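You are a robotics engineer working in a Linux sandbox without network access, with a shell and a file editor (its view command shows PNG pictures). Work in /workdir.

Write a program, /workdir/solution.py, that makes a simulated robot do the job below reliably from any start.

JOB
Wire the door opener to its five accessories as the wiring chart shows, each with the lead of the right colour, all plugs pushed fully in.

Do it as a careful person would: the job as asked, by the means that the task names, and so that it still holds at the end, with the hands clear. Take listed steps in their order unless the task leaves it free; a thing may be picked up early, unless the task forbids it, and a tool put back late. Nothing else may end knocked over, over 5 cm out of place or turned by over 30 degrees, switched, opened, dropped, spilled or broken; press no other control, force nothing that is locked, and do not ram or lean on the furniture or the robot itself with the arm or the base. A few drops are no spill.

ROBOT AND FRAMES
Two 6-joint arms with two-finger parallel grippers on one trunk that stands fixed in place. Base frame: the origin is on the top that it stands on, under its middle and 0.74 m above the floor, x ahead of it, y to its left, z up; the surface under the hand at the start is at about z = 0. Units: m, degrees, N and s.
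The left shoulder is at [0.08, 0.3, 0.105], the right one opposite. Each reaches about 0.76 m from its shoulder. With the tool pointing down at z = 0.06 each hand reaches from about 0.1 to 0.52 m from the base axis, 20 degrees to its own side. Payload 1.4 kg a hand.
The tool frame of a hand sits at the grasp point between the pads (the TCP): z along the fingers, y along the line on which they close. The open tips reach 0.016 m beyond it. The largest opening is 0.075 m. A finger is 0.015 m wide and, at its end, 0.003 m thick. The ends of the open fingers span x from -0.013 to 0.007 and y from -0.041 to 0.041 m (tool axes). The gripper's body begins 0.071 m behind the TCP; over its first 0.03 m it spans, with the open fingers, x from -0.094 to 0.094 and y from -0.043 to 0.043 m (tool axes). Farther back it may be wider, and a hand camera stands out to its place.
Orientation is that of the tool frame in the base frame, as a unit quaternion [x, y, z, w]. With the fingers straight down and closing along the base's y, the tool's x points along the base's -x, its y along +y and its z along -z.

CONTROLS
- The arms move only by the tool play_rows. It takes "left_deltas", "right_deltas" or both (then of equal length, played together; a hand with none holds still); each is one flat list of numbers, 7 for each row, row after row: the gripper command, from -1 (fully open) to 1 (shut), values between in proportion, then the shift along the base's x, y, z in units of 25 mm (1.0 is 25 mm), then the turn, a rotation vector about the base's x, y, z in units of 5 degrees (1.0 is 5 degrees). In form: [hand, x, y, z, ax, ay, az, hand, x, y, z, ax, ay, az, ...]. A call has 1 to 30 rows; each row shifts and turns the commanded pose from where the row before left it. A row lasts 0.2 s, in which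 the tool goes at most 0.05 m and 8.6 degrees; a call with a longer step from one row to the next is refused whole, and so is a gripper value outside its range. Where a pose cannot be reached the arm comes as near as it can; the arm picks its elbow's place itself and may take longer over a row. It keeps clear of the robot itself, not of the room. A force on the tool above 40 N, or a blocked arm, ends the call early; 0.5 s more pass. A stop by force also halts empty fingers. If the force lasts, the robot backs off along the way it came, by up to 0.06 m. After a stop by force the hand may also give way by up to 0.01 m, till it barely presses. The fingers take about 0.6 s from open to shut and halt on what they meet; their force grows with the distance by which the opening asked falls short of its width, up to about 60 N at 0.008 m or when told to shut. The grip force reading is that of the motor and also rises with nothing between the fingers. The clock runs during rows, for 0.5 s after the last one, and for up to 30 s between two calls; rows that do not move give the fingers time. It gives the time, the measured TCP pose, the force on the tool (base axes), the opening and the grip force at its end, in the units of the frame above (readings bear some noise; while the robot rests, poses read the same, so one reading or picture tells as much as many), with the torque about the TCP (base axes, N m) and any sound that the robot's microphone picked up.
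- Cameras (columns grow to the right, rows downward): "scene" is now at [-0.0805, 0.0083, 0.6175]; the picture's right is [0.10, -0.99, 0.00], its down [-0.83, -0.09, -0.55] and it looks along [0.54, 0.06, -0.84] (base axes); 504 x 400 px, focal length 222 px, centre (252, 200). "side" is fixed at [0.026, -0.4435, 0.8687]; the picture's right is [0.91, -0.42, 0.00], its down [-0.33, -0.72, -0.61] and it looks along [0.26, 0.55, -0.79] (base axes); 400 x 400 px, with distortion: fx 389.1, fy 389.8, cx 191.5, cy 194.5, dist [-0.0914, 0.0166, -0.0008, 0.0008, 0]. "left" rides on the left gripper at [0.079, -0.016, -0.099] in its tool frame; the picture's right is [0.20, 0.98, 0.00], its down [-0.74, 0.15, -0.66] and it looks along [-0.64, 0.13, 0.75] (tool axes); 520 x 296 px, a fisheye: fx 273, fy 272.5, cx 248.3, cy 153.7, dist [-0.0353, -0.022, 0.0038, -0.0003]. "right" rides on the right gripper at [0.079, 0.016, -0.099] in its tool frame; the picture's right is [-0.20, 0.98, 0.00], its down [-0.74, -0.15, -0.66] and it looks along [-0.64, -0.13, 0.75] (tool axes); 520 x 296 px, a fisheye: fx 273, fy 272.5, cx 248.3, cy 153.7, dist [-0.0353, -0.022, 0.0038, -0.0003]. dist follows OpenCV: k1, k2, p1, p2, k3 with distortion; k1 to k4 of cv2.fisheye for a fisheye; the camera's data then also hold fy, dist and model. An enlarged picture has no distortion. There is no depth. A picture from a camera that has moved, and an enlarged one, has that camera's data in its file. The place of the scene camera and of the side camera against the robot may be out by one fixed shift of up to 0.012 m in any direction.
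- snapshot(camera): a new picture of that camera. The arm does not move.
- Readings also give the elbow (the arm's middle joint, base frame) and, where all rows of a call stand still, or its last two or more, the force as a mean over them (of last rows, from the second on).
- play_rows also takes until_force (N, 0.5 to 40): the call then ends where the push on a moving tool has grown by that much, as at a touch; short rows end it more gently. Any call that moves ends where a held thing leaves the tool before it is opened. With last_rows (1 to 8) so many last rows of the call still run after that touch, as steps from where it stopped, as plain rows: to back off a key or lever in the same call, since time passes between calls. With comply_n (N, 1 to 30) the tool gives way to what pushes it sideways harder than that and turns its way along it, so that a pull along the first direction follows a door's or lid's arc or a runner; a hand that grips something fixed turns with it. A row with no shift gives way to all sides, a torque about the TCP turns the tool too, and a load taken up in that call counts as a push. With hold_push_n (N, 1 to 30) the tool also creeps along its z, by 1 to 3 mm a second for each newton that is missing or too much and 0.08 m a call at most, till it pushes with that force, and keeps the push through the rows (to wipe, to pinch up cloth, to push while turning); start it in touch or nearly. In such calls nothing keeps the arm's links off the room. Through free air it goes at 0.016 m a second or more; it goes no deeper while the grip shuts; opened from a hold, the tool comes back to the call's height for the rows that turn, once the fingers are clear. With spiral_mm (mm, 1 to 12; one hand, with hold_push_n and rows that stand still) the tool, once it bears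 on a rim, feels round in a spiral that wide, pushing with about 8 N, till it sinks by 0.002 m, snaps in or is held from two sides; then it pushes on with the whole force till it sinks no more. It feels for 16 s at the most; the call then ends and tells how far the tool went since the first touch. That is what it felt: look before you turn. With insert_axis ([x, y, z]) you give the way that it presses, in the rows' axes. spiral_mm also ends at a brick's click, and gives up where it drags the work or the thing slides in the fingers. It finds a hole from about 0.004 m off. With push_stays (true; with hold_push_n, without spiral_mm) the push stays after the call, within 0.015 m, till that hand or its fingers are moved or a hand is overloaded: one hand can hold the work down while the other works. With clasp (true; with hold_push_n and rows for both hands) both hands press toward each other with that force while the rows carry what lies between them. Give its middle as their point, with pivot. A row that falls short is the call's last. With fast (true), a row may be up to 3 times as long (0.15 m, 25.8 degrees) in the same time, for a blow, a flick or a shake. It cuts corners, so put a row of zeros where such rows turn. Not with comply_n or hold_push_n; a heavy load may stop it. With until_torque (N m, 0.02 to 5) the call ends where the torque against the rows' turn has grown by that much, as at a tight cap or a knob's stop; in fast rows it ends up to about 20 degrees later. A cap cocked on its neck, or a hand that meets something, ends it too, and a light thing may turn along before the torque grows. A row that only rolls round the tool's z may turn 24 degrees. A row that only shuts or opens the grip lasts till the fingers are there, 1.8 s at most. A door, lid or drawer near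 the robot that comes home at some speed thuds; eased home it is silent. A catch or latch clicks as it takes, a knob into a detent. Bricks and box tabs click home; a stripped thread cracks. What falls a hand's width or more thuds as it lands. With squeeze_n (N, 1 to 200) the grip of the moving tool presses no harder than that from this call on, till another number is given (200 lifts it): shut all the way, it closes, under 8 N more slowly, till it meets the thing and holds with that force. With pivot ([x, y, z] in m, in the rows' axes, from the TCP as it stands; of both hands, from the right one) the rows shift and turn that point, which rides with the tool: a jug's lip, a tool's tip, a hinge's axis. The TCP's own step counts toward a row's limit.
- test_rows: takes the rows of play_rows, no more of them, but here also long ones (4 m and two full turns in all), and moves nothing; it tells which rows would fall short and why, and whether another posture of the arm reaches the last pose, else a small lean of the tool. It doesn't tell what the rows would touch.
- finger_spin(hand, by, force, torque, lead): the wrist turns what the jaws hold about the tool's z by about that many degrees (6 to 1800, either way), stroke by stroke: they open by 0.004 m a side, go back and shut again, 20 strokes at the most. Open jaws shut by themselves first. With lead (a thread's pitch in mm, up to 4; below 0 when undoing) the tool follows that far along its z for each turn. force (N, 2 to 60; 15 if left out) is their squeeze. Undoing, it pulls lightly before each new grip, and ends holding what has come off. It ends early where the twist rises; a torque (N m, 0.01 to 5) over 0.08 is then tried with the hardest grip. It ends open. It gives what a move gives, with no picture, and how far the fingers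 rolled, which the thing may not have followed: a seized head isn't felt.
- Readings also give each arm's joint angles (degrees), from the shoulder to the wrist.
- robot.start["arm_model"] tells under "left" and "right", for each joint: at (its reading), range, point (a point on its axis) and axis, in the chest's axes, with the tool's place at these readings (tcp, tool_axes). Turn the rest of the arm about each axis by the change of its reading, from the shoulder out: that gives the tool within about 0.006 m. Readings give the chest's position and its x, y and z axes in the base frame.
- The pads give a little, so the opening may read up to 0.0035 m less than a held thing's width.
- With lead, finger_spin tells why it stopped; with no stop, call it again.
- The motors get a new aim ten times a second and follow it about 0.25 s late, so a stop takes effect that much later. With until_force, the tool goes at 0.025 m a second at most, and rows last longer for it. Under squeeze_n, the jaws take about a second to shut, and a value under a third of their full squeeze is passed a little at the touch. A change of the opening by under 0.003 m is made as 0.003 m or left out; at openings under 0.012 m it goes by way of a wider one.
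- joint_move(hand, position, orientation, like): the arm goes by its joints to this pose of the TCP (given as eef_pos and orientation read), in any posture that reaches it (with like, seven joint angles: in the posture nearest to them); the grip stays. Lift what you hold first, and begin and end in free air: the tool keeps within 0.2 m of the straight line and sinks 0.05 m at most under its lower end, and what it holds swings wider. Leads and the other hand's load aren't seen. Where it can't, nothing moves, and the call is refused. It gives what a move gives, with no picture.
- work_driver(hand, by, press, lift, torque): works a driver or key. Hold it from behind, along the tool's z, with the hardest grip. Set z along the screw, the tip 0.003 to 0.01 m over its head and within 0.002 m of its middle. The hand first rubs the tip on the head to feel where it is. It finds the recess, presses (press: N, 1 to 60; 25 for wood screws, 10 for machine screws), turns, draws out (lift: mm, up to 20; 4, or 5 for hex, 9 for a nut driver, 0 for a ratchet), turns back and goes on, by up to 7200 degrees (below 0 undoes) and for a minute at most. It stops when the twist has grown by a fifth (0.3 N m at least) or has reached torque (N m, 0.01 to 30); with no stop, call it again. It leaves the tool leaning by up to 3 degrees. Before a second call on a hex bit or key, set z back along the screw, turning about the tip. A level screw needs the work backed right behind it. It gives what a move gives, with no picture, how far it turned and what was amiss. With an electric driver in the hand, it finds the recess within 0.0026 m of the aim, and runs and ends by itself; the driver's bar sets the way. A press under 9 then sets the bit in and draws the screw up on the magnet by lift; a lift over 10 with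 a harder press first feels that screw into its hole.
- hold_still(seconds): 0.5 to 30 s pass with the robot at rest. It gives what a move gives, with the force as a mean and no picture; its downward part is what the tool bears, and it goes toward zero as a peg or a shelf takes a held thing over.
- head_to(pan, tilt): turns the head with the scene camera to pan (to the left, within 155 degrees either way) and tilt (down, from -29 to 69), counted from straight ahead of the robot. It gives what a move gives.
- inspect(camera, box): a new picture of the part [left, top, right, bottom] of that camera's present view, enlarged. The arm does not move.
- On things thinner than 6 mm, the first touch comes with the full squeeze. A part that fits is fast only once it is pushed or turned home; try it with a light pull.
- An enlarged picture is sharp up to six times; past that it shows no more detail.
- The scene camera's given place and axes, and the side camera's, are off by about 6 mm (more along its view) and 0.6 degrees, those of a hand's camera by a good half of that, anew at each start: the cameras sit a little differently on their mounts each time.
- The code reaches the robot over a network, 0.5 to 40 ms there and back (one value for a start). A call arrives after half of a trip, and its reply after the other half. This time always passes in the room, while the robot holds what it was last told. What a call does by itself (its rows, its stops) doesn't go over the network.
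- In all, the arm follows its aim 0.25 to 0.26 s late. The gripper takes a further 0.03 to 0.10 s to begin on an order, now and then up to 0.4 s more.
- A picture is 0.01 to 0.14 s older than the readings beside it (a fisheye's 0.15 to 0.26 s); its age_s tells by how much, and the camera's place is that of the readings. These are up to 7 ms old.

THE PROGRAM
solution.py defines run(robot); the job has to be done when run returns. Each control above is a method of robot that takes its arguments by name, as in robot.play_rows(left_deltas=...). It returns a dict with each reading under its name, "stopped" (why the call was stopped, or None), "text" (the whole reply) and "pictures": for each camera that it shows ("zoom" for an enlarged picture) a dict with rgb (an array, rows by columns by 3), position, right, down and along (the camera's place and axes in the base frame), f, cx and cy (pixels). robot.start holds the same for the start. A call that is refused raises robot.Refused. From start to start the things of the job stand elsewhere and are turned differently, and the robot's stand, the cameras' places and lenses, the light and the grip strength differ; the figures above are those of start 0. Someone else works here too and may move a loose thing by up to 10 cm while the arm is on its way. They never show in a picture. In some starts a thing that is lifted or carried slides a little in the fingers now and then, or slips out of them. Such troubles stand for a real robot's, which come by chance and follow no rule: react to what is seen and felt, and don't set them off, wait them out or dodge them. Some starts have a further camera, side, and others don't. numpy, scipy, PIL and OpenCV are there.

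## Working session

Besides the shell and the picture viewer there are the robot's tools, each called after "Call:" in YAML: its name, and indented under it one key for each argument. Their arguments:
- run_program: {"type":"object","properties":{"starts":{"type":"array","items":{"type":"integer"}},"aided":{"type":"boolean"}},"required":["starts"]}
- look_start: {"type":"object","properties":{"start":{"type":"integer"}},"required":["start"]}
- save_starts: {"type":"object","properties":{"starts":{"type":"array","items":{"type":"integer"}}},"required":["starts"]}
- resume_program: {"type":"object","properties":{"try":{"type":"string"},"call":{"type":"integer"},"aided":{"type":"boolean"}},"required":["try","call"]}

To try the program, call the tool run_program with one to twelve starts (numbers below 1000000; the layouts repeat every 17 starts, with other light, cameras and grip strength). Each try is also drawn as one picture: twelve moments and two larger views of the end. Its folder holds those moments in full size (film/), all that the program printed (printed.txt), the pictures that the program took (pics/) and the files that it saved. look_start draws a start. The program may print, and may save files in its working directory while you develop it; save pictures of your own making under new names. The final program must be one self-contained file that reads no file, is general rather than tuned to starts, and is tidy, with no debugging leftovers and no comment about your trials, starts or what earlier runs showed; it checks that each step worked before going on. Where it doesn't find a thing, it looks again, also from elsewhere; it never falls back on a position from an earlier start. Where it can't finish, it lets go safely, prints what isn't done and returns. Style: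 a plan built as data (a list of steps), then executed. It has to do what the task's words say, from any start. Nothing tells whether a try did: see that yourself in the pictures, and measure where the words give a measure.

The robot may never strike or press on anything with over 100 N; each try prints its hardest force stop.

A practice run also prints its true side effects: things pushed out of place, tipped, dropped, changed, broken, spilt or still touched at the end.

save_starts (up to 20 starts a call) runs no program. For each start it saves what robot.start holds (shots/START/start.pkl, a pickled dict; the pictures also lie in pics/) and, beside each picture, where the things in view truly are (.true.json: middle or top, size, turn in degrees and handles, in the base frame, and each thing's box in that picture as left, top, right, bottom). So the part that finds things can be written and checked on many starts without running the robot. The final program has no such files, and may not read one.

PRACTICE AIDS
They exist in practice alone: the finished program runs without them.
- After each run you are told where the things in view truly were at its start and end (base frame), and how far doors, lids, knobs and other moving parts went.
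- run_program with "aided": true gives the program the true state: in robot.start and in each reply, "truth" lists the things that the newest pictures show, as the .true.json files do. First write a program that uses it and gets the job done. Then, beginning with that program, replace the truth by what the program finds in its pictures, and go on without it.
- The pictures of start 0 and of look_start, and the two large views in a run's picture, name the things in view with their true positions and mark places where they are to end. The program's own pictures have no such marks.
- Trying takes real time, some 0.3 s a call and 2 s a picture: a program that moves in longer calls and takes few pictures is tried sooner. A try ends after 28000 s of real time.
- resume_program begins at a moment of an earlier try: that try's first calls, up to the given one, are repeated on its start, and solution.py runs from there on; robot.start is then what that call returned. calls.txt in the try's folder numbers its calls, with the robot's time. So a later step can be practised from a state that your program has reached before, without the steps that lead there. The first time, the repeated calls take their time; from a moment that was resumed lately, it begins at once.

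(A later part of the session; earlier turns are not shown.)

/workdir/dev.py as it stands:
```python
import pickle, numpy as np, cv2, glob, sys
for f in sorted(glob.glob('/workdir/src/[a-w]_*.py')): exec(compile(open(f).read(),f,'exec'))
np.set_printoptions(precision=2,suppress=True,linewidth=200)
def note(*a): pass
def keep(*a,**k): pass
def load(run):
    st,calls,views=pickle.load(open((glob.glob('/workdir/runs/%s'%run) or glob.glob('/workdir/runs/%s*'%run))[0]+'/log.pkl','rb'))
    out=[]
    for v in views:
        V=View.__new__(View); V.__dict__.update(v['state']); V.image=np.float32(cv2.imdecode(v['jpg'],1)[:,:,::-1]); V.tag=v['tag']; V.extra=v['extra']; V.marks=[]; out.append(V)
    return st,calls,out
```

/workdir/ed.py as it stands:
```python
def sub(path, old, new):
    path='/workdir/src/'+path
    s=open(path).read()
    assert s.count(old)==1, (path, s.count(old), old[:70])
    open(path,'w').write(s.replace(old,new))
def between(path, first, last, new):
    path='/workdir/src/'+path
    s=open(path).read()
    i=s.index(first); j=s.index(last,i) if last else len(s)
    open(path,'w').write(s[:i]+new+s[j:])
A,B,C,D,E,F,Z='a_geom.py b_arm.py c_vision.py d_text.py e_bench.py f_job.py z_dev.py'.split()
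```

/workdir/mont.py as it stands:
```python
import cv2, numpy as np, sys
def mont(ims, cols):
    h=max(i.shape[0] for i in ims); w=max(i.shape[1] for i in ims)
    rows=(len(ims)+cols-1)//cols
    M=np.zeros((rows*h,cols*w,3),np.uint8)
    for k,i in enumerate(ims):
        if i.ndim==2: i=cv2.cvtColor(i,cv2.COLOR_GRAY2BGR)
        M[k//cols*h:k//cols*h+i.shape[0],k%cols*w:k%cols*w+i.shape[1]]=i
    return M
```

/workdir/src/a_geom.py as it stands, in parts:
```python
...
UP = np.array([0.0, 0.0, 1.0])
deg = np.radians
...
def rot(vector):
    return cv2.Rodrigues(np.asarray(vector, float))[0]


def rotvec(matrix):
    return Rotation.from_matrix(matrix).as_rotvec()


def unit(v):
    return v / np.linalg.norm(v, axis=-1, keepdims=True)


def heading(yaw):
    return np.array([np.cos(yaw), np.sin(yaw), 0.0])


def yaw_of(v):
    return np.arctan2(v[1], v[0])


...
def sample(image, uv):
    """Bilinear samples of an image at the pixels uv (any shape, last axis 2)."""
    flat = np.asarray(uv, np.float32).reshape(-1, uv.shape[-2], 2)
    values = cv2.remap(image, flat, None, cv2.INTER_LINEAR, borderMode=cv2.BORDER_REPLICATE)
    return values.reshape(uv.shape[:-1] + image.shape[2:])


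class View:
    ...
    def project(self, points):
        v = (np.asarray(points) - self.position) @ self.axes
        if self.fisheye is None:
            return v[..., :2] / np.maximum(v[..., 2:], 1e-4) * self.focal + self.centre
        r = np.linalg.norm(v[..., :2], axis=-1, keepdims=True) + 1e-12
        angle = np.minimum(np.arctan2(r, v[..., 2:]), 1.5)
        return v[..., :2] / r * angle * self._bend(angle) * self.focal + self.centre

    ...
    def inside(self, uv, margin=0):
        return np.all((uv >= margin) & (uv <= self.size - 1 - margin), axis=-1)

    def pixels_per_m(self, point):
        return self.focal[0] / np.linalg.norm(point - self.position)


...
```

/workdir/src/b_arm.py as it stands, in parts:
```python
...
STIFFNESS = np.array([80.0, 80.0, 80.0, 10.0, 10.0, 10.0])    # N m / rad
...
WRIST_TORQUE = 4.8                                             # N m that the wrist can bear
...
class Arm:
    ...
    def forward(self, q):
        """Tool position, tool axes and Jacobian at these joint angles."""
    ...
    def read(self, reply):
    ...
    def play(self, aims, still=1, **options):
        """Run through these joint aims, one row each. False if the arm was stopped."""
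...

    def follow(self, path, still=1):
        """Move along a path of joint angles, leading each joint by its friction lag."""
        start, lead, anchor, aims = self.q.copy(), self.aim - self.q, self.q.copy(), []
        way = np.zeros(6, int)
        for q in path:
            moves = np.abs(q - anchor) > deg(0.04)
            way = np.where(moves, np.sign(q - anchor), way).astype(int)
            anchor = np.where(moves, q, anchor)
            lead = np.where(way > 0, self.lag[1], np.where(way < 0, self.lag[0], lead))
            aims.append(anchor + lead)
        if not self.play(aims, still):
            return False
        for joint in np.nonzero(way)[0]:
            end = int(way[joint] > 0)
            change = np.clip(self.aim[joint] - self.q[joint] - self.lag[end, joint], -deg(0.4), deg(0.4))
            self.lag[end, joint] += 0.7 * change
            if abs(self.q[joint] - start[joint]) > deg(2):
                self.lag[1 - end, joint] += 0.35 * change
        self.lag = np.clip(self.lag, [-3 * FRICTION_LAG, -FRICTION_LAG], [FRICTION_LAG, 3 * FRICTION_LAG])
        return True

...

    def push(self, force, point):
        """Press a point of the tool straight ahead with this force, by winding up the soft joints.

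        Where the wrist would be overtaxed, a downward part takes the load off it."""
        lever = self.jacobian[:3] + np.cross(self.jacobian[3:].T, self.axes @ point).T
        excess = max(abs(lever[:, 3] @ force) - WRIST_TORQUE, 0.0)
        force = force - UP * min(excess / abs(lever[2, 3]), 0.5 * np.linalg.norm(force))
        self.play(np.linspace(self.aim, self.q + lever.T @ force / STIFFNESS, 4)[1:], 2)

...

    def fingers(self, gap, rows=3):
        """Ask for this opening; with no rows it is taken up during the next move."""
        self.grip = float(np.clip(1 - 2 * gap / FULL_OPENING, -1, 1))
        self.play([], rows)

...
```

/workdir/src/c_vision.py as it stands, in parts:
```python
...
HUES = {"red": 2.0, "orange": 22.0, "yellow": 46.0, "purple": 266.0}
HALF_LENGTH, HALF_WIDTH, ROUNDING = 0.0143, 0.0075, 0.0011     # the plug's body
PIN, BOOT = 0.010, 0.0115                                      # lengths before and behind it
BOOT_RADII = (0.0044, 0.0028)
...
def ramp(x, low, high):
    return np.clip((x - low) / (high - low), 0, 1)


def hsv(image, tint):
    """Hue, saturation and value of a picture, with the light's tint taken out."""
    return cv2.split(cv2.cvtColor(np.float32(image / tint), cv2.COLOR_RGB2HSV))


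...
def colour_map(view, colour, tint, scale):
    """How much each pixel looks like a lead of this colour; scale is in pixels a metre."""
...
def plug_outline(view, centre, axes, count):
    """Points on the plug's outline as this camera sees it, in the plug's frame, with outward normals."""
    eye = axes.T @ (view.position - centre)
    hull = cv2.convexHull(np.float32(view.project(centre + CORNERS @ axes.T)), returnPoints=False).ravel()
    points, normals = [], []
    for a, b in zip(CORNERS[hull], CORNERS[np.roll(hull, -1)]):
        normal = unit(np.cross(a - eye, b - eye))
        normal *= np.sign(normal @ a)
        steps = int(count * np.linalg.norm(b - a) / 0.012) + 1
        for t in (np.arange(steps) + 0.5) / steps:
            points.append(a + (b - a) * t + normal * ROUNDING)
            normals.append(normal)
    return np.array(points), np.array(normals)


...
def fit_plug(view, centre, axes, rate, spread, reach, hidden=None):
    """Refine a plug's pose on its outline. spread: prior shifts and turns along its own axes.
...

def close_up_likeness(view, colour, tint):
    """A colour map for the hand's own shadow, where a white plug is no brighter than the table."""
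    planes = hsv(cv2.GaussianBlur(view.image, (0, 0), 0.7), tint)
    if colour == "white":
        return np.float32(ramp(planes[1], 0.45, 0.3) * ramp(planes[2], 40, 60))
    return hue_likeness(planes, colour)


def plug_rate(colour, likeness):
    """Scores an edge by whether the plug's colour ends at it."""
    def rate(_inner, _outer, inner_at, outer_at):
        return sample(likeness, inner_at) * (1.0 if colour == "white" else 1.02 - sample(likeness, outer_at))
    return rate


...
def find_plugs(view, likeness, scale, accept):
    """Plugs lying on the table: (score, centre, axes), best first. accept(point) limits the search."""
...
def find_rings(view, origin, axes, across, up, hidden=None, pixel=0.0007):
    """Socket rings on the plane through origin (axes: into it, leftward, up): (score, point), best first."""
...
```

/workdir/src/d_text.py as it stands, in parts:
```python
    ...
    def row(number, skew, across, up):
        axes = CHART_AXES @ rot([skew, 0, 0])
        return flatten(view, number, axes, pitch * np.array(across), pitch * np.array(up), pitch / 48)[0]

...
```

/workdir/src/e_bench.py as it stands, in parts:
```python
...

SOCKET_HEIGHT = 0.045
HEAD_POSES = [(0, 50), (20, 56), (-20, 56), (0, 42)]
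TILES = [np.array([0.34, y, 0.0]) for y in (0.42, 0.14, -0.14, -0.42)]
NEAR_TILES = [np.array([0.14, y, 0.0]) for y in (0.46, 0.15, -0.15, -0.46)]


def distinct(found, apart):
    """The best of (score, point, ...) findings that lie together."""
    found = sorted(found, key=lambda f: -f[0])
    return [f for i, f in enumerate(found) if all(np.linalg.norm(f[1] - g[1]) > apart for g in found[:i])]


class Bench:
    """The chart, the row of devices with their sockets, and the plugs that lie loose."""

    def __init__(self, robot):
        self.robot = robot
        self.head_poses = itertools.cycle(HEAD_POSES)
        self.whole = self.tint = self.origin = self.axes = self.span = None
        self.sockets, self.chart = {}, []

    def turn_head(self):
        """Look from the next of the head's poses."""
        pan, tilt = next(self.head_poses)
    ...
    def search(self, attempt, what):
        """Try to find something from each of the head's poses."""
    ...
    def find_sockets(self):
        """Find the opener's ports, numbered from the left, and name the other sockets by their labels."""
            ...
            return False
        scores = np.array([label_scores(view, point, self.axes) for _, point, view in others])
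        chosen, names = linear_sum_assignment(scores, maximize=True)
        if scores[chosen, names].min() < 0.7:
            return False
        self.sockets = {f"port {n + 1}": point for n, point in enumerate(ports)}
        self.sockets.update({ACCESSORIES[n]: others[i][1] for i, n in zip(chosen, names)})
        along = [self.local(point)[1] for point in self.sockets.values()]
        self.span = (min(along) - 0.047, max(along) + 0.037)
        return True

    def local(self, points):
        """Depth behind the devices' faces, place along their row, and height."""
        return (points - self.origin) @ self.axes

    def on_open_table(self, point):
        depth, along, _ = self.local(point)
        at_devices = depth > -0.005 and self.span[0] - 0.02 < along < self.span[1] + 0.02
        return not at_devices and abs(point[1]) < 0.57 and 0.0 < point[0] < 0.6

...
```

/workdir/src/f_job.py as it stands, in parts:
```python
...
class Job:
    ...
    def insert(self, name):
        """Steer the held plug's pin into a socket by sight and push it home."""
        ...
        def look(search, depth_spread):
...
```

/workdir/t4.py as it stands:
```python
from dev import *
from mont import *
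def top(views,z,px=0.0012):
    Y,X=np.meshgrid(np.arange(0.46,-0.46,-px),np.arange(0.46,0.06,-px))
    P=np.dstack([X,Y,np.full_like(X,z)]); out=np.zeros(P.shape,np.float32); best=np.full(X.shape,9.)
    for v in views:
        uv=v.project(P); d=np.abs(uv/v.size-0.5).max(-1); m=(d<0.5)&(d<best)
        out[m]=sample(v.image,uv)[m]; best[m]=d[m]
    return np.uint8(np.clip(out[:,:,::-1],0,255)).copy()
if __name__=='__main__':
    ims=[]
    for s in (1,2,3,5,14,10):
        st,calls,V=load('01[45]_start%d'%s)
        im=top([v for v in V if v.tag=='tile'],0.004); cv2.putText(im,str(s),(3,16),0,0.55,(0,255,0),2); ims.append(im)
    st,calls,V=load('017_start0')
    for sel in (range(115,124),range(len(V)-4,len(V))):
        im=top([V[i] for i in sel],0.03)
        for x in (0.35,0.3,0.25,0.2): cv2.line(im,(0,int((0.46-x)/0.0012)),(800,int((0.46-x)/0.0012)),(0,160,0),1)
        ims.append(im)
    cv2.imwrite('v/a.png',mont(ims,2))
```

View /workdir/v/a.png

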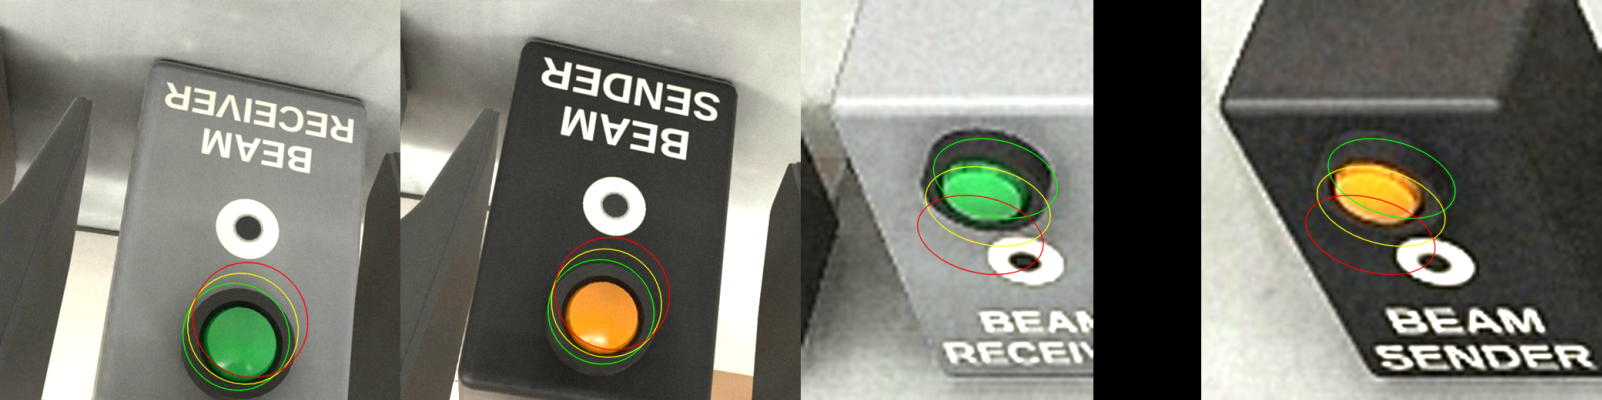

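```bash
cd /workdir && cat > t7.py <<'EOF'
from dev import *
from mont import *
import pickle
st,calls,V=load('017_start0')
raw=pickle.load(open('runs/017_start0/log.pkl','rb'))[2]
ims=[]
for i in (95,96,103):
    v=V[i]; k=3; c=np.int32(v.project(v.extra['guess'][0])); o=np.maximum(c-[110,135],0)
    im=cv2.resize(np.uint8(np.clip(v.image[o[1]:o[1]+280,o[0]:o[0]+220,::-1]*1.5,0,255)),None,fx=2.4,fy=2.4,interpolation=cv2.INTER_CUBIC)
    col=v.tag.split()[1]
    c,a,m=fit_plug(v,*v.extra['guess'],plug_rate(col,close_up_likeness(v,col,v.extra['tint'])),[0.003]*3+[0.04]*3,0.003)
    L,_=plug_outline(v,c,a,7)
    for p in v.project(c+L@a.T): cv2.circle(im,tuple(np.int32((p-o+0.5)*2.4)),1,(255,255,0),-1)
    for uv,ok,seen in v.marks:
        for p,q in zip(uv,ok): cv2.circle(im,tuple(np.int32((p-o+0.5)*2.4)),2,(0,255,0) if q else (255,0,255),-1)
    ims.append(im); print(m,c*1000,np.degrees(rotvec(a)))
cv2.imwrite('v/a.png',mont(ims,3))
EOF
python3 t7.py; awk '/== plug the orange lead into port 6/{p=1} p' runs/017_start0/notes.txt | grep -v -E "view|shift left|held" | cut -c1-150
```

```text
0.78125 [343.8  -67.98   6.4 ] [ 1.66 -1.14  2.09]
0.71875 [345.4 -68.3   5.3] [ 1.81 -1.97  2.07]
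0.515625 [337.97 138.93   8.  ] [-1.09  0.48 11.97]
== plug the orange lead into port 6 506.90
loose orange 0.63 [ 424.1 -337.4    7.5] 168.00
TROUBLE neither hand gets to the orange plug
== plug the orange lead into port 6 None
loose orange 0.61 [ 423.2 -337.5    7.5] 168.00
TROUBLE neither hand gets to the orange plug
shown {'port 4', 'BEAM RECEIVER', 'port 2', 'port 1', 'BACKUP BATTERY'}
```

View /workdir/v/a.png

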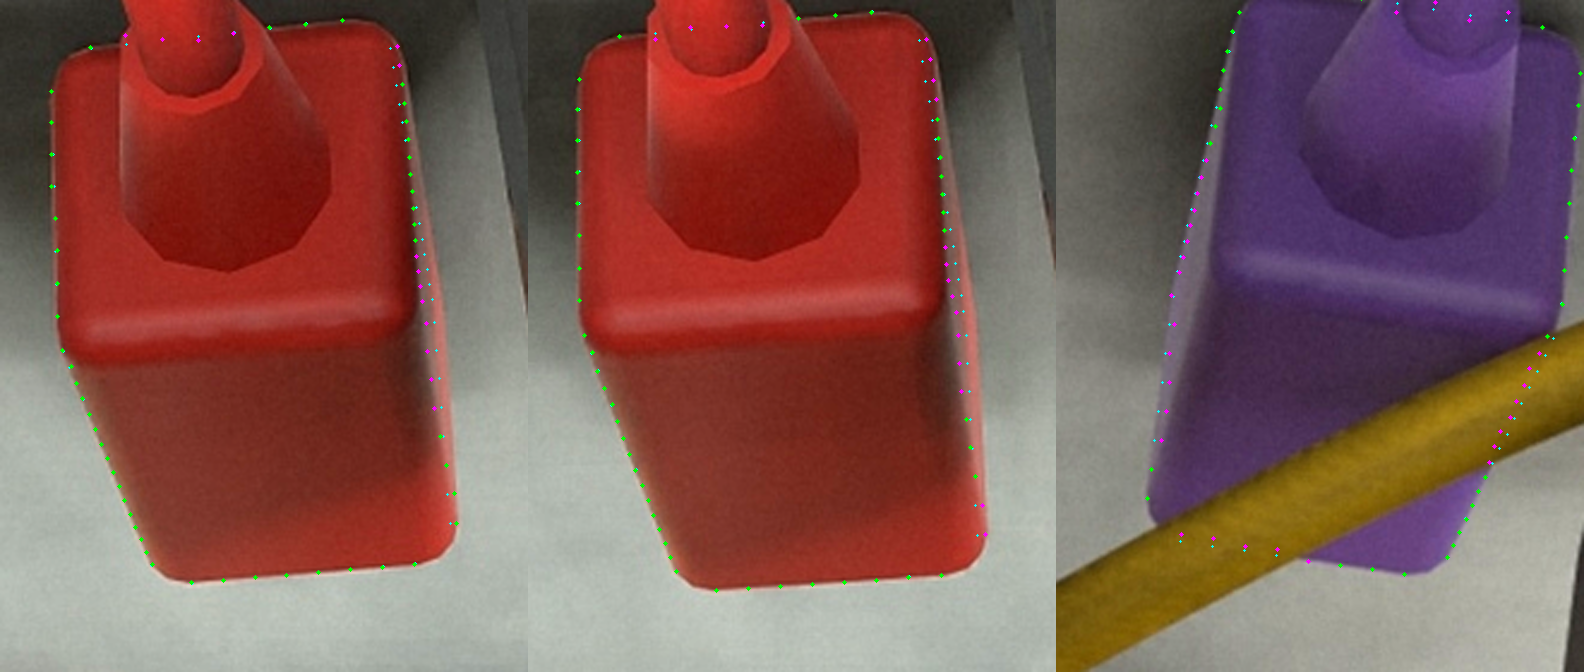

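```bash
cd /workdir && cat > t8.py <<'EOF'
from dev import *
import dev,sys
def like2(view,colour,tint,lo=0.10,hi=0.2):
    hue,sat,val = hsv(cv2.GaussianBlur(view.image, (0, 0), 0.7), tint)
    if colour == "white": return np.float32(ramp(sat, 0.45, 0.3) * ramp(val, 40, 60))
    off = np.abs((hue - HUES[colour] + 180) % 360 - 180)
    wide = 28 if colour=='purple' else 12+14*ramp(sat,0.6,0.3)
    return np.float32(ramp(off,wide,wide*0.66)*ramp(sat,lo,hi))
if __name__=='__main__':
  for name,L in (('old',close_up_likeness),('new',like2)):
    rows=[]
    for run in ('016_start0','017_start0'):
        st,calls,V=load(run)
        for i,v in enumerate(V[:-2]):
            if v.tag.startswith('find') and V[i+1].tag.startswith('track') and not V[i-1].tag.startswith('track'):
                col=v.tag.split()[1]; out=[]
                g=V[i+1].extra['guess']
                for w in V[i:i+3]:
                    if not w.tag.startswith(('find','track')): break
                    r=plug_rate(col,L(w,col,w.extra['tint']))
                    c,a,m=fit_plug(w,*g,r,[0.003]*3+[0.04]*3,0.003)
                    c,a,m=fit_plug(w,c,a,r,[0.01]*3+[0.04]*3,0.0005)
                    out.append((c,m,w.position)); g=c,a
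                if len(out)==3 and min(o[1] for o in out)>0.7:
                    d=[unit(o[0]-o[2]) for o in out[:2]]
                    t=np.linalg.lstsq(np.c_[d[0],-d[1]],out[1][0]-out[0][0],rcond=None)[0]
                    rows.append(np.r_[-t*1000,[o[0][2]*1000 for o in out],(out[1][0]+d[1]*t[1])[2]*1000,[o[1] for o in out]])
                    if name=='new' or len(sys.argv)>1: print(run[:3],i,col,rows[-1])
    print(name,np.mean(rows,0),np.std(rows,0),len(rows))
EOF
python3 t8.py
```

```text
old [-3.41 -3.88 11.08 10.53  9.4   9.28  0.93  0.93  0.87] [6.8  7.71 4.36 4.58 4.7  4.71 0.04 0.03 0.06] 20
016 18 white [-17.32 -18.63  10.4    9.29   8.18   2.52   0.95   0.94   0.92]
016 26 white [ 4.04 -0.05 22.83 24.63 23.55 24.61  0.92  0.89  0.91]
016 34 white [-15.69 -17.03  24.75  23.51  23.16  17.8    0.94   0.95   0.97]
016 56 white [ -9.64 -10.77   9.65   9.28   7.97   5.6    0.94   0.95   0.95]
016 66 white [ -9.21 -11.85  10.32  10.05   8.82   6.1    0.97   0.97   0.92]
016 74 white [-4.27 -6.95  9.86 10.16  8.07  7.87  0.94  0.94  0.95]
016 82 white [-6.46 -9.48  9.7  10.13  7.78  6.91  0.97  0.97  0.92]
016 92 yellow [ 4.76  3.7   7.95  9.32  8.83 10.83  0.92  0.84  0.7 ]
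016 102 yellow [ 0.56  3.56 10.62  8.47  7.77 10.    0.92  0.92  0.77]
016 112 yellow [ 3.11  4.72  9.69  8.38  7.83 10.44  0.94  0.91  0.75]
016 120 yellow [4.15 2.72 8.03 8.49 7.46 9.61 0.81 0.86 0.75]
017 18 white [-10.36 -11.2   10.36   9.64   8.07   5.67   0.95   0.94   0.95]
017 29 white [-4.08 -3.97  9.57  8.4   7.82  6.85  0.86  0.94  0.86]
017 37 yellow [ 2.73  2.21  8.17  9.21  8.61 10.13  0.91  0.81  0.75]
017 79 red [ 4.12  6.18  8.43  7.41  6.48 10.03  0.92  0.91  0.84]
017 92 red [-5.3  -6.84  8.61  8.49  8.    5.83  0.92  0.95  0.92]
017 102 purple [-9.18 -8.74  9.51  8.05  7.9   3.95  0.73  0.73  0.7 ]
017 160 orange [ 4.93  5.29 11.35  8.61  7.81 10.8   0.94  0.86  0.88]
new [-3.51 -4.28 11.1  10.64  9.67  9.2   0.91  0.9   0.86] [7.13 7.79 4.59 4.81 4.87 5.01 0.06 0.06 0.09] 18
```

```bash
cd /workdir && awk '/== plug the orange lead into BACK/{p=1} p' runs/017_start0/notes.txt | grep -v -E "shift left" | cut -c1-150 | sed 's/the commanded pose is now the measured one//' | head -32; cat > t9.py <<'EOF'
from t8 import *
import re
st,calls,V=load('017_start0')
L=open('runs/017_start0/notes.txt').read().split('\n')
def outline_with(inset):
    def f(view,centre,axes,count):
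        p,n=PO(view,centre,axes,count); return p-n*inset,n
    return f
PO=dev.plug_outline
for j,l in enumerate(L):
    if l.startswith('grip') and L[j-1].startswith('track'):
        i=int(re.search(r'view (\d+)',L[j-2])[1]); v=V[i]; col=v.tag.split()[1]; g=v.extra['guess']
        ran=g[0]+np.array([float(x) for x in re.search(r'\[(.*?)\]',L[j-1])[1].split()])/1000
        s=unit(ran-v.position); out=[]
        for like,inset in ((close_up_likeness,0),(like2,0),(like2,0.00015)):
            dev.plug_outline=outline_with(inset)
            r=plug_rate(col,like(v,col,v.extra['tint']))
            c,a,m=fit_plug(v,*g,r,[0.003]*3+[0.04]*3,0.003)
            c,a,m=fit_plug(v,c,a,r,[0.01]*3+[0.04]*3,0.0005)
            out+=[(ran-c)@s*1000,m]
        print(i,col,np.array(out))
EOF
python3 t9.py
```

```text
== plug the orange lead into BACKUP BATTERY 467.00
  [view 150] scene
  [view 151] scene
  [view 152] scene
  [view 153] scene
  [view 154] scene
  [view 155] scene
  [view 156] scene
  [view 157] scene
  [view 158] scene
loose orange 0.80 [ 366.1 -277.5    7.5] 0.00
  [view 159] sight BACKUP BATTERY
sight BACKUP BATTERY [ 1.1 -1.2  1.0] [-0.0 -1.1 -1.6] 1.00
  [view 160] find orange
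find 0.94 [ 7.0  0.8 -0.8] [ 371.8 -260.6   11.3] [ 1.7  0.7 -5.8] 0.94
  [view 161] track orange
track [-1.0 -0.9 -2.5] [ 1.4  0.2 -5.9] 0.94
  [view 162] track orange
track [ 0.1 -2.8 -0.9] [ 1.0  0.1 -6.4] 0.80
  [view 163] track orange
track [-0.5  3.2 -0.4] [ 1.0 -0.3 -5.6] 0.81
  [view 164] track orange
track [1.0 2.2 0.9] [ 1.4 -0.2 -5.2] 0.83
grip 14.30 [-4.1  0.0 16.7] [ 0.0 -1.3  0.0]
   held [-3.9 -0.5 16.5] [ 0.1 -1.1  0.2] 0.83
  [view 165] aim BACKUP BATTERY
   ring 1 [-0.2 -2.2 -1.0] 0.58 tip [-34.2   0.2 -12.1] 355,-305,36/1/-1
   held [-3.7 -0.5 16.3] [ 0.2 -1.3  0.1] 0.84
  [view 166] aim BACKUP BATTERY
   ring 0 [-0.3  0.6 -0.9] 0.21 tip [-11.6  -2.7   1.7] 377,-308,48/0/1
   held [-3.7 -0.4 16.3] [ 0.2 -1.3  0.1] 0.83
  [view 167] aim BACKUP BATTERY
20 white [-0.05  0.95 -0.05  0.95  2.13  0.94]
31 white [-0.04  0.86 -0.04  0.86  2.38  0.86]
41 yellow [-0.02  0.84  0.13  0.75  2.8   0.75]
50 yellow [-0.48  0.88 -0.31  0.69  1.98  0.7 ]
83 red [-0.12  0.8  -0.1   0.84  2.22  0.81]
96 red [-0.1   0.73  4.43  0.94  6.92  0.94]
143 purple [-0.81  0.75  0.63  0.8   3.12  0.81]
164 orange [ 0.05  0.81 -1.02  0.88  1.22  0.88]
```

```bash
cd /workdir && cat > t10.py <<'EOF'
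from t8 import *
R=collections.defaultdict(list)
for run in ('016_start0','017_start0'):
    st,calls,V=load(run)
    for i,v in enumerate(V):
        if v.tag.startswith('track') and 'white' not in v.tag:
            col=v.tag.split()[1]; g=v.extra['guess']; row=[]
            for lo,hi in ((0.1,0.2),(0.15,0.28),(0.22,0.36),(0.3,0.45),(0.42,0.62)):
                r=plug_rate(col,like2(v,col,v.extra['tint'],lo,hi))
                c,a,m=fit_plug(v,*g,r,[0.003]*3+[0.04]*3,0.003)
                row.append((m,c[2]*1000))
            if max(x[0] for x in row)>0.7: R[col].append(np.array(row).T)
for col in R: print(col,len(R[col]),'\n',np.mean(R[col],0))
EOF
python3 t10.py
```

```text
yellow 27 
 [[0.76 0.84 0.9  0.93 0.88]
 [8.27 8.3  8.33 8.3  8.27]]
red 8 
 [[0.9  0.89 0.89 0.87 0.81]
 [7.22 7.22 7.22 6.83 6.61]]
purple 5 
 [[0.8  0.75 0.74 0.68 0.51]
 [9.14 9.27 9.17 9.1  9.5 ]]
orange 4 
 [[0.88 0.92 0.93 0.93 0.84]
 [7.95 8.03 8.04 8.07 8.16]]
```

```bash
cd /workdir && cp -r src src_v1 && python3 - <<'EOF'
from ed import *
# ---- vision
sub(C,'''HALF_LENGTH, HALF_WIDTH''','''PALEST = {"red": 0.13, "orange": 0.24, "yellow": 0.3, "purple": 0.1}    # saturation of a face seen at a slant
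HALF_LENGTH, HALF_WIDTH''')
sub(C,'''PIN, BOOT =''','''SHEEN = 0.00017                                                # so much of its rim is lost in the gloss
PIN, BOOT =''')
sub(C,"normal * ROUNDING)","normal * (ROUNDING - SHEEN))")
between(C,"def close_up_likeness","def plug_rate",'''def close_up_likeness(view, colour, tint):
    """A colour map for the hand's own shadow, where a white plug is no brighter than the table."""
    hue, saturation, value = hsv(cv2.GaussianBlur(view.image, (0, 0), 0.7), tint)
    if colour == "white":
        return np.float32(ramp(saturation, 0.45, 0.3) * ramp(value, 40, 60))
    off = np.abs((hue - HUES[colour] + 180) % 360 - 180)
    widest = 28 if colour == "purple" else 12 + 14 * ramp(saturation, 0.6, 0.3)
    return np.float32(ramp(off, widest, 0.66 * widest) * ramp(saturation - PALEST[colour], 0, 0.13))


''')
# ---- arm
between(B,"    def push(","    def fingers(",'''    def push(self, rest, force, point):
        """Press a point of the tool with this force, by winding the soft joints up from the posture `rest`.

        Where the wrist would be overtaxed, a downward part takes the load off it."""
        _, axes, jacobian = self.forward(rest)
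        lever = jacobian[:3] + np.cross(jacobian[3:].T, axes @ point).T
        excess = max(abs(lever[:, 3] @ force) - WRIST_TORQUE, 0.0)
        force = force - UP * min(excess / abs(lever[2, 3]), 0.5 * np.linalg.norm(force))
        self.play(np.linspace(self.aim, rest + lever.T @ force / STIFFNESS, 4)[1:], 2)

    def relax(self):
        """Stop pressing."""
        self.play(np.linspace(self.aim, self.q, 5)[1:], 1)
        self.play([self.q], 1)

    def holds_fast(self):
        """A light tug with the wrist: does what the fingers hold stay where it is?"""
        before = self.q.copy()
        self.play([before + deg([0, 0, 0, 2.5, 0, 0])], 2)
        turned = self.q[3] - before[3]
        note("   tug", np.degrees(self.q - before))  #DBG
        self.play([before], 0)
        return turned < deg(0.6)

''')
sub(B,'''    def follow(self''','''    def jump(self, q):
        """Let the robot make its own way to a posture; from then on its aim is known exactly."""
        position, axes, _ = self.forward(q)
        self.read(self.robot.joint_move(hand=self.side, position=position.tolist(),
                                        orientation=Rotation.from_matrix(axes).as_quat().tolist(),
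                                        like=np.insert(np.degrees(q), 2, 0).tolist()))
        self.aim = q.copy()

    def follow(self''')
# ---- bench
between(E,"SOCKET_HEIGHT =","def distinct",'''SOCKET_HEIGHT = 0.045
SEAT = HALF_LENGTH + 0.001          # from the socket to the centre of a plug that is home
CABLE_LENGTH = 0.32
HEAD_POSES = [(0, 50), (20, 56), (-20, 56), (0, 42)]
TILES = [np.array([0.34, y, 0.0]) for y in (0.42, 0.14, -0.14, -0.42)]
TABLE_TILES = [np.array([0.295, y, 0.0]) for y in (0.42, 0.14, -0.14, -0.42)]
NEAR_TILES = [np.array([0.1, y, 0.0]) for y in (0.15, -0.15, 0.46, -0.46)]
MAP_CORNER, MAP_PIXEL = np.array([0.0, -0.6]), 0.002
MAP_GRID = np.dstack([*np.meshgrid(*[c + MAP_PIXEL * np.arange(n) for c, n in zip(MAP_CORNER, (260, 600))]),
                      np.zeros((600, 260))])
LYING, HANGING = 0.004, 0.036       # heights at which cables are mapped

Lead = collections.namedtuple("Lead", "colour sockets")     # its two sockets, the left one first
Plug = collections.namedtuple("Plug", "centre axes")


def on_map(image, points):
    """The values of a map of the table at these points."""
    uv = (np.asarray(points)[..., :2] - MAP_CORNER) / MAP_PIXEL
    return sample(image, uv.reshape(-1, 1, 2)).reshape(uv.shape[:-1])


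''')
sub(E,'''        self.sockets, self.chart = {}, []
''','''        self.sockets, self.chart, self.leads = {}, [], []
        self.loose = {}         # colour: its loose plugs, from left to right
        self.standing = set()   # the sockets that have their plug in them
        self.maps = {}          # colour: where its cable shows, if it lies and if it hangs
        self.gaps = {}          # colour: how far each place is from its cable
''')
sub(E,'''        self.span = (min(along) - 0.047, max(along) + 0.037)
''','''        self.span = (min(along) - 0.047, max(along) + 0.037)
        self.leads = [Lead(colour, tuple(sorted([f"port {number}", accessory], key=lambda n: -self.sockets[n][1])))
                      for number, colour, accessory in self.chart]
''')
between(E,"    def on_open_table",None,'''    def seat(self, name):
        """The pose of a plug that is home in this socket."""
        return Plug(self.sockets[name] - self.axes[:, 0] * SEAT, self.axes)

    def on_open_table(self, points, clear=0.005):
        depth, along, _ = np.moveaxis(self.local(points), -1, 0)
        at_devices = (depth > -clear) & (self.span[0] - 0.04 < along) & (along < self.span[1] + 0.04)
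        return ~at_devices & (np.abs(points[..., 1]) < 0.57) & (points[..., 0] > 0) & (points[..., 0] < 0.6)

    def scan(self):
        """Map the cables, find the loose plugs and see which sockets have theirs. True if no plug is missing."""
        found = {lead.colour: [] for lead in self.leads}
        self.maps = {colour: np.zeros((2,) + MAP_GRID.shape[:2], np.float32) for colour in found}
        self.standing = set()
        for count, tile in enumerate(TABLE_TILES + NEAR_TILES, 1):
            view = self.look(tile, 0.21)
            scale = view.pixels_per_m(tile)
            places = view.project(MAP_GRID + UP * np.reshape([LYING, HANGING], (2, 1, 1, 1)))
            shown = view.inside(places, 2) & [self.on_open_table(MAP_GRID, clear) for clear in (0.005, 0.036)]
            for colour, sockets in self.leads:
                likeness = colour_map(view, colour, self.tint, scale)
                self.maps[colour] = np.maximum(self.maps[colour], sample(likeness, places) * shown)
                self.standing |= {name for name in sockets if self.shows_plug(view, likeness, name)}
                if not self.standing.issuperset(sockets):
                    found[colour] += [f + (view,) for f in find_plugs(view, likeness, scale, self.on_open_table)]
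            missing = [self.sort_plugs(lead, found[lead.colour]) for lead in self.leads]
            if count >= len(TABLE_TILES) and not any(missing):
                break
        for colour, sockets in self.leads:
            ends = len(self.standing.intersection(sockets))
            cable = self.maps[colour][[ends < 2, ends > 0]].max(0) > 0.5
            _, labels, stats, _ = cv2.connectedComponentsWithStats(np.uint8(cable))
            cable &= stats[labels, cv2.CC_STAT_AREA] > 12
            self.gaps[colour] = cv2.distanceTransform(np.uint8(~cable), cv2.DIST_L2, 5) * MAP_PIXEL
        note("scan", sorted(self.standing), *[x for c in found for p in self.loose[c] for x in (c[0], "%d,%d/%d" % (*p.centre[:2] * 1000, np.degrees(yaw_of(p.axes[:, 0]))))], "MISSING" * any(missing))  #DBG
        return not any(missing)

    def shows_plug(self, view, likeness, name):
        """Whether a plug stands in this socket: its colour shows there and the socket's ring does not."""
        centre, axes = self.seat(name)
        if not view.inside(view.project(centre), 30):
            return False
        top = np.array(list(itertools.product((-0.011, -0.006, -0.001), (-0.004, 0, 0.004), [HALF_WIDTH])))
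        if sample(likeness, view.project(centre + top @ axes.T)).mean() < 0.4:
            return False
        rings = find_rings(view, self.sockets[name], axes, (-0.018, 0.018), (-0.018, 0.018))
        return not any(score > 0.85 and np.linalg.norm(point - self.sockets[name]) < 0.009 for score, point in rings)

    def sort_plugs(self, lead, found):
        """Keep the best findings that are not a plug in a socket. Gives how many plugs are still in doubt."""
        seats = [self.seat(name).centre for name in lead.sockets if name in self.standing]
        found = [f for f in distinct(found, 0.014) if not any(
            np.linalg.norm(np.cross(unit(f[1] - f[3].position), seat - f[1])) < 0.016 for seat in seats)]
        found = found[:2 - len(seats)]
        self.loose[lead.colour] = sorted((Plug(*f[1:3]) for f in found), key=lambda plug: -plug.centre[1])
        return 2 - len(seats) - sum(f[0] > 0.52 for f in found)

    def gap_to(self, leads, points):
        """How far these points are from the nearest cable of these leads."""
        return np.min([on_map(self.gaps[lead.colour], points) for lead in leads] + [np.ones(points.shape[:-1])], 0)

    def under_arch(self, leads, points, margin):
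        """Which of these points the cable of one of these leads rings in, once both its ends are home."""
        depth, along, _ = np.moveaxis(self.local(points), -1, 0)
        under = np.zeros(points.shape[:-1], bool)
        for lead in leads:
            left, right = (self.local(self.sockets[name])[1] for name in lead.sockets)
            half = (left - right) / 2
            bulge = np.sqrt(max(2 * (CABLE_LENGTH / np.pi) ** 2 - half ** 2, 0.001))
            out = np.maximum(-depth - SEAT - HALF_LENGTH - BOOT, 0) / (bulge + margin)
            under |= out ** 2.5 + np.abs((along - right - half) / (half + margin)) ** 2.5 < 1
        return under

    def trace(self, colour, plug):
        """Places along the cable behind a loose plug, each with axes that point along it toward the plug."""
        lying = cv2.GaussianBlur(self.maps[colour][0], (0, 0), 0.8)
        point, yaw = plug.centre - plug.axes[:, 0] * (HALF_LENGTH + BOOT), yaw_of(plug.axes[:, 0])
        places, lost, turns = [], 0, deg(np.arange(-32, 33, 4))
        while len(places) < 15 and lost < 4:
            ways = np.array([heading(yaw + turn) for turn in turns])
            likeness = on_map(lying, point - ways * np.reshape([0.006, 0.01, 0.014, 0.018], (4, 1, 1)))
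            best = np.argmax(likeness.mean(0) - 0.2 * np.abs(turns))
            point, yaw = point - ways[best] * 0.01, yaw + turns[best]
            lost = 0 if likeness[1, best] > 0.35 else lost + 1
            if not lost:
                places.append(Plug(point, rot(UP * yaw)))
        return places
''')
EOF
cat > t11.py <<'EOF'
from dev import *
import dev,time
from t4 import top
st,calls,V=load('017_start0')
dev.note=print
b=Bench(None)
sc=[v for v in V if v.tag=='scene']
it=iter(V[2:7])
b.look=lambda p,h: next(it)
b.chart=[(1,'white','BEAM RECEIVER'),(2,'yellow','BEAM SENDER'),(4,'red','WALL BUTTON'),(5,'purple','KEYPAD'),(6,'orange','BACKUP BATTERY')]
next(it); b.find_sockets()
table=np.array(list(itertools.product(np.linspace(0.2, 0.38, 20), np.linspace(-0.05, 0.25, 30), [0]))); t=np.median(sample(V[4].image,V[4].project(table)),0); b.tint=t/t.mean()
ims=[]
for sel in (V[3:7],V[116:124],V[-4:]):
    it=itertools.cycle(sel); t0=time.time(); b.scan(); print(time.time()-t0)
    im=np.full(MAP_GRID.shape,90,np.uint8)
    from maps import COL
    im[b.under_arch(b.leads[2:3],MAP_GRID,0.0)]=110
    for c in COL:
        im[b.gaps[c]==0]=COL[c]
    im=cv2.resize(im,None,fx=2,fy=2,interpolation=0)
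    for c in COL:
        for p in b.loose[c]:
            for q in [p]+b.trace(c,p): cv2.circle(im,tuple(np.int32((q.centre[:2]-MAP_CORNER)/MAP_PIXEL*2+1)),2,(0,0,0),-1)
    ims.append(im.transpose(1,0,2)[::-1,::-1][60:420])
cv2.imwrite('v/a.png',np.vstack(ims))
EOF
python3 t11.py
```

```text
Traceback (most recent call last):
  File "<stdin>", line 3, in <module>
  File "/workdir/ed.py", line 4, in sub
    assert s.count(old)==1, (path, s.count(old), old[:70])
           ^^^^^^^^^^^^^^^
AssertionError: ('/workdir/src/c_vision.py', 2, 'HALF_LENGTH, HALF_WIDTH')
Traceback (most recent call last):
  File "/workdir/t11.py", line 15, in <module>
    it=itertools.cycle(sel); t0=time.time(); b.scan(); print(time.time()-t0)
                                             ^^^^^^
AttributeError: 'Bench' object has no attribute 'scan'. Did you mean: 'span'?
```

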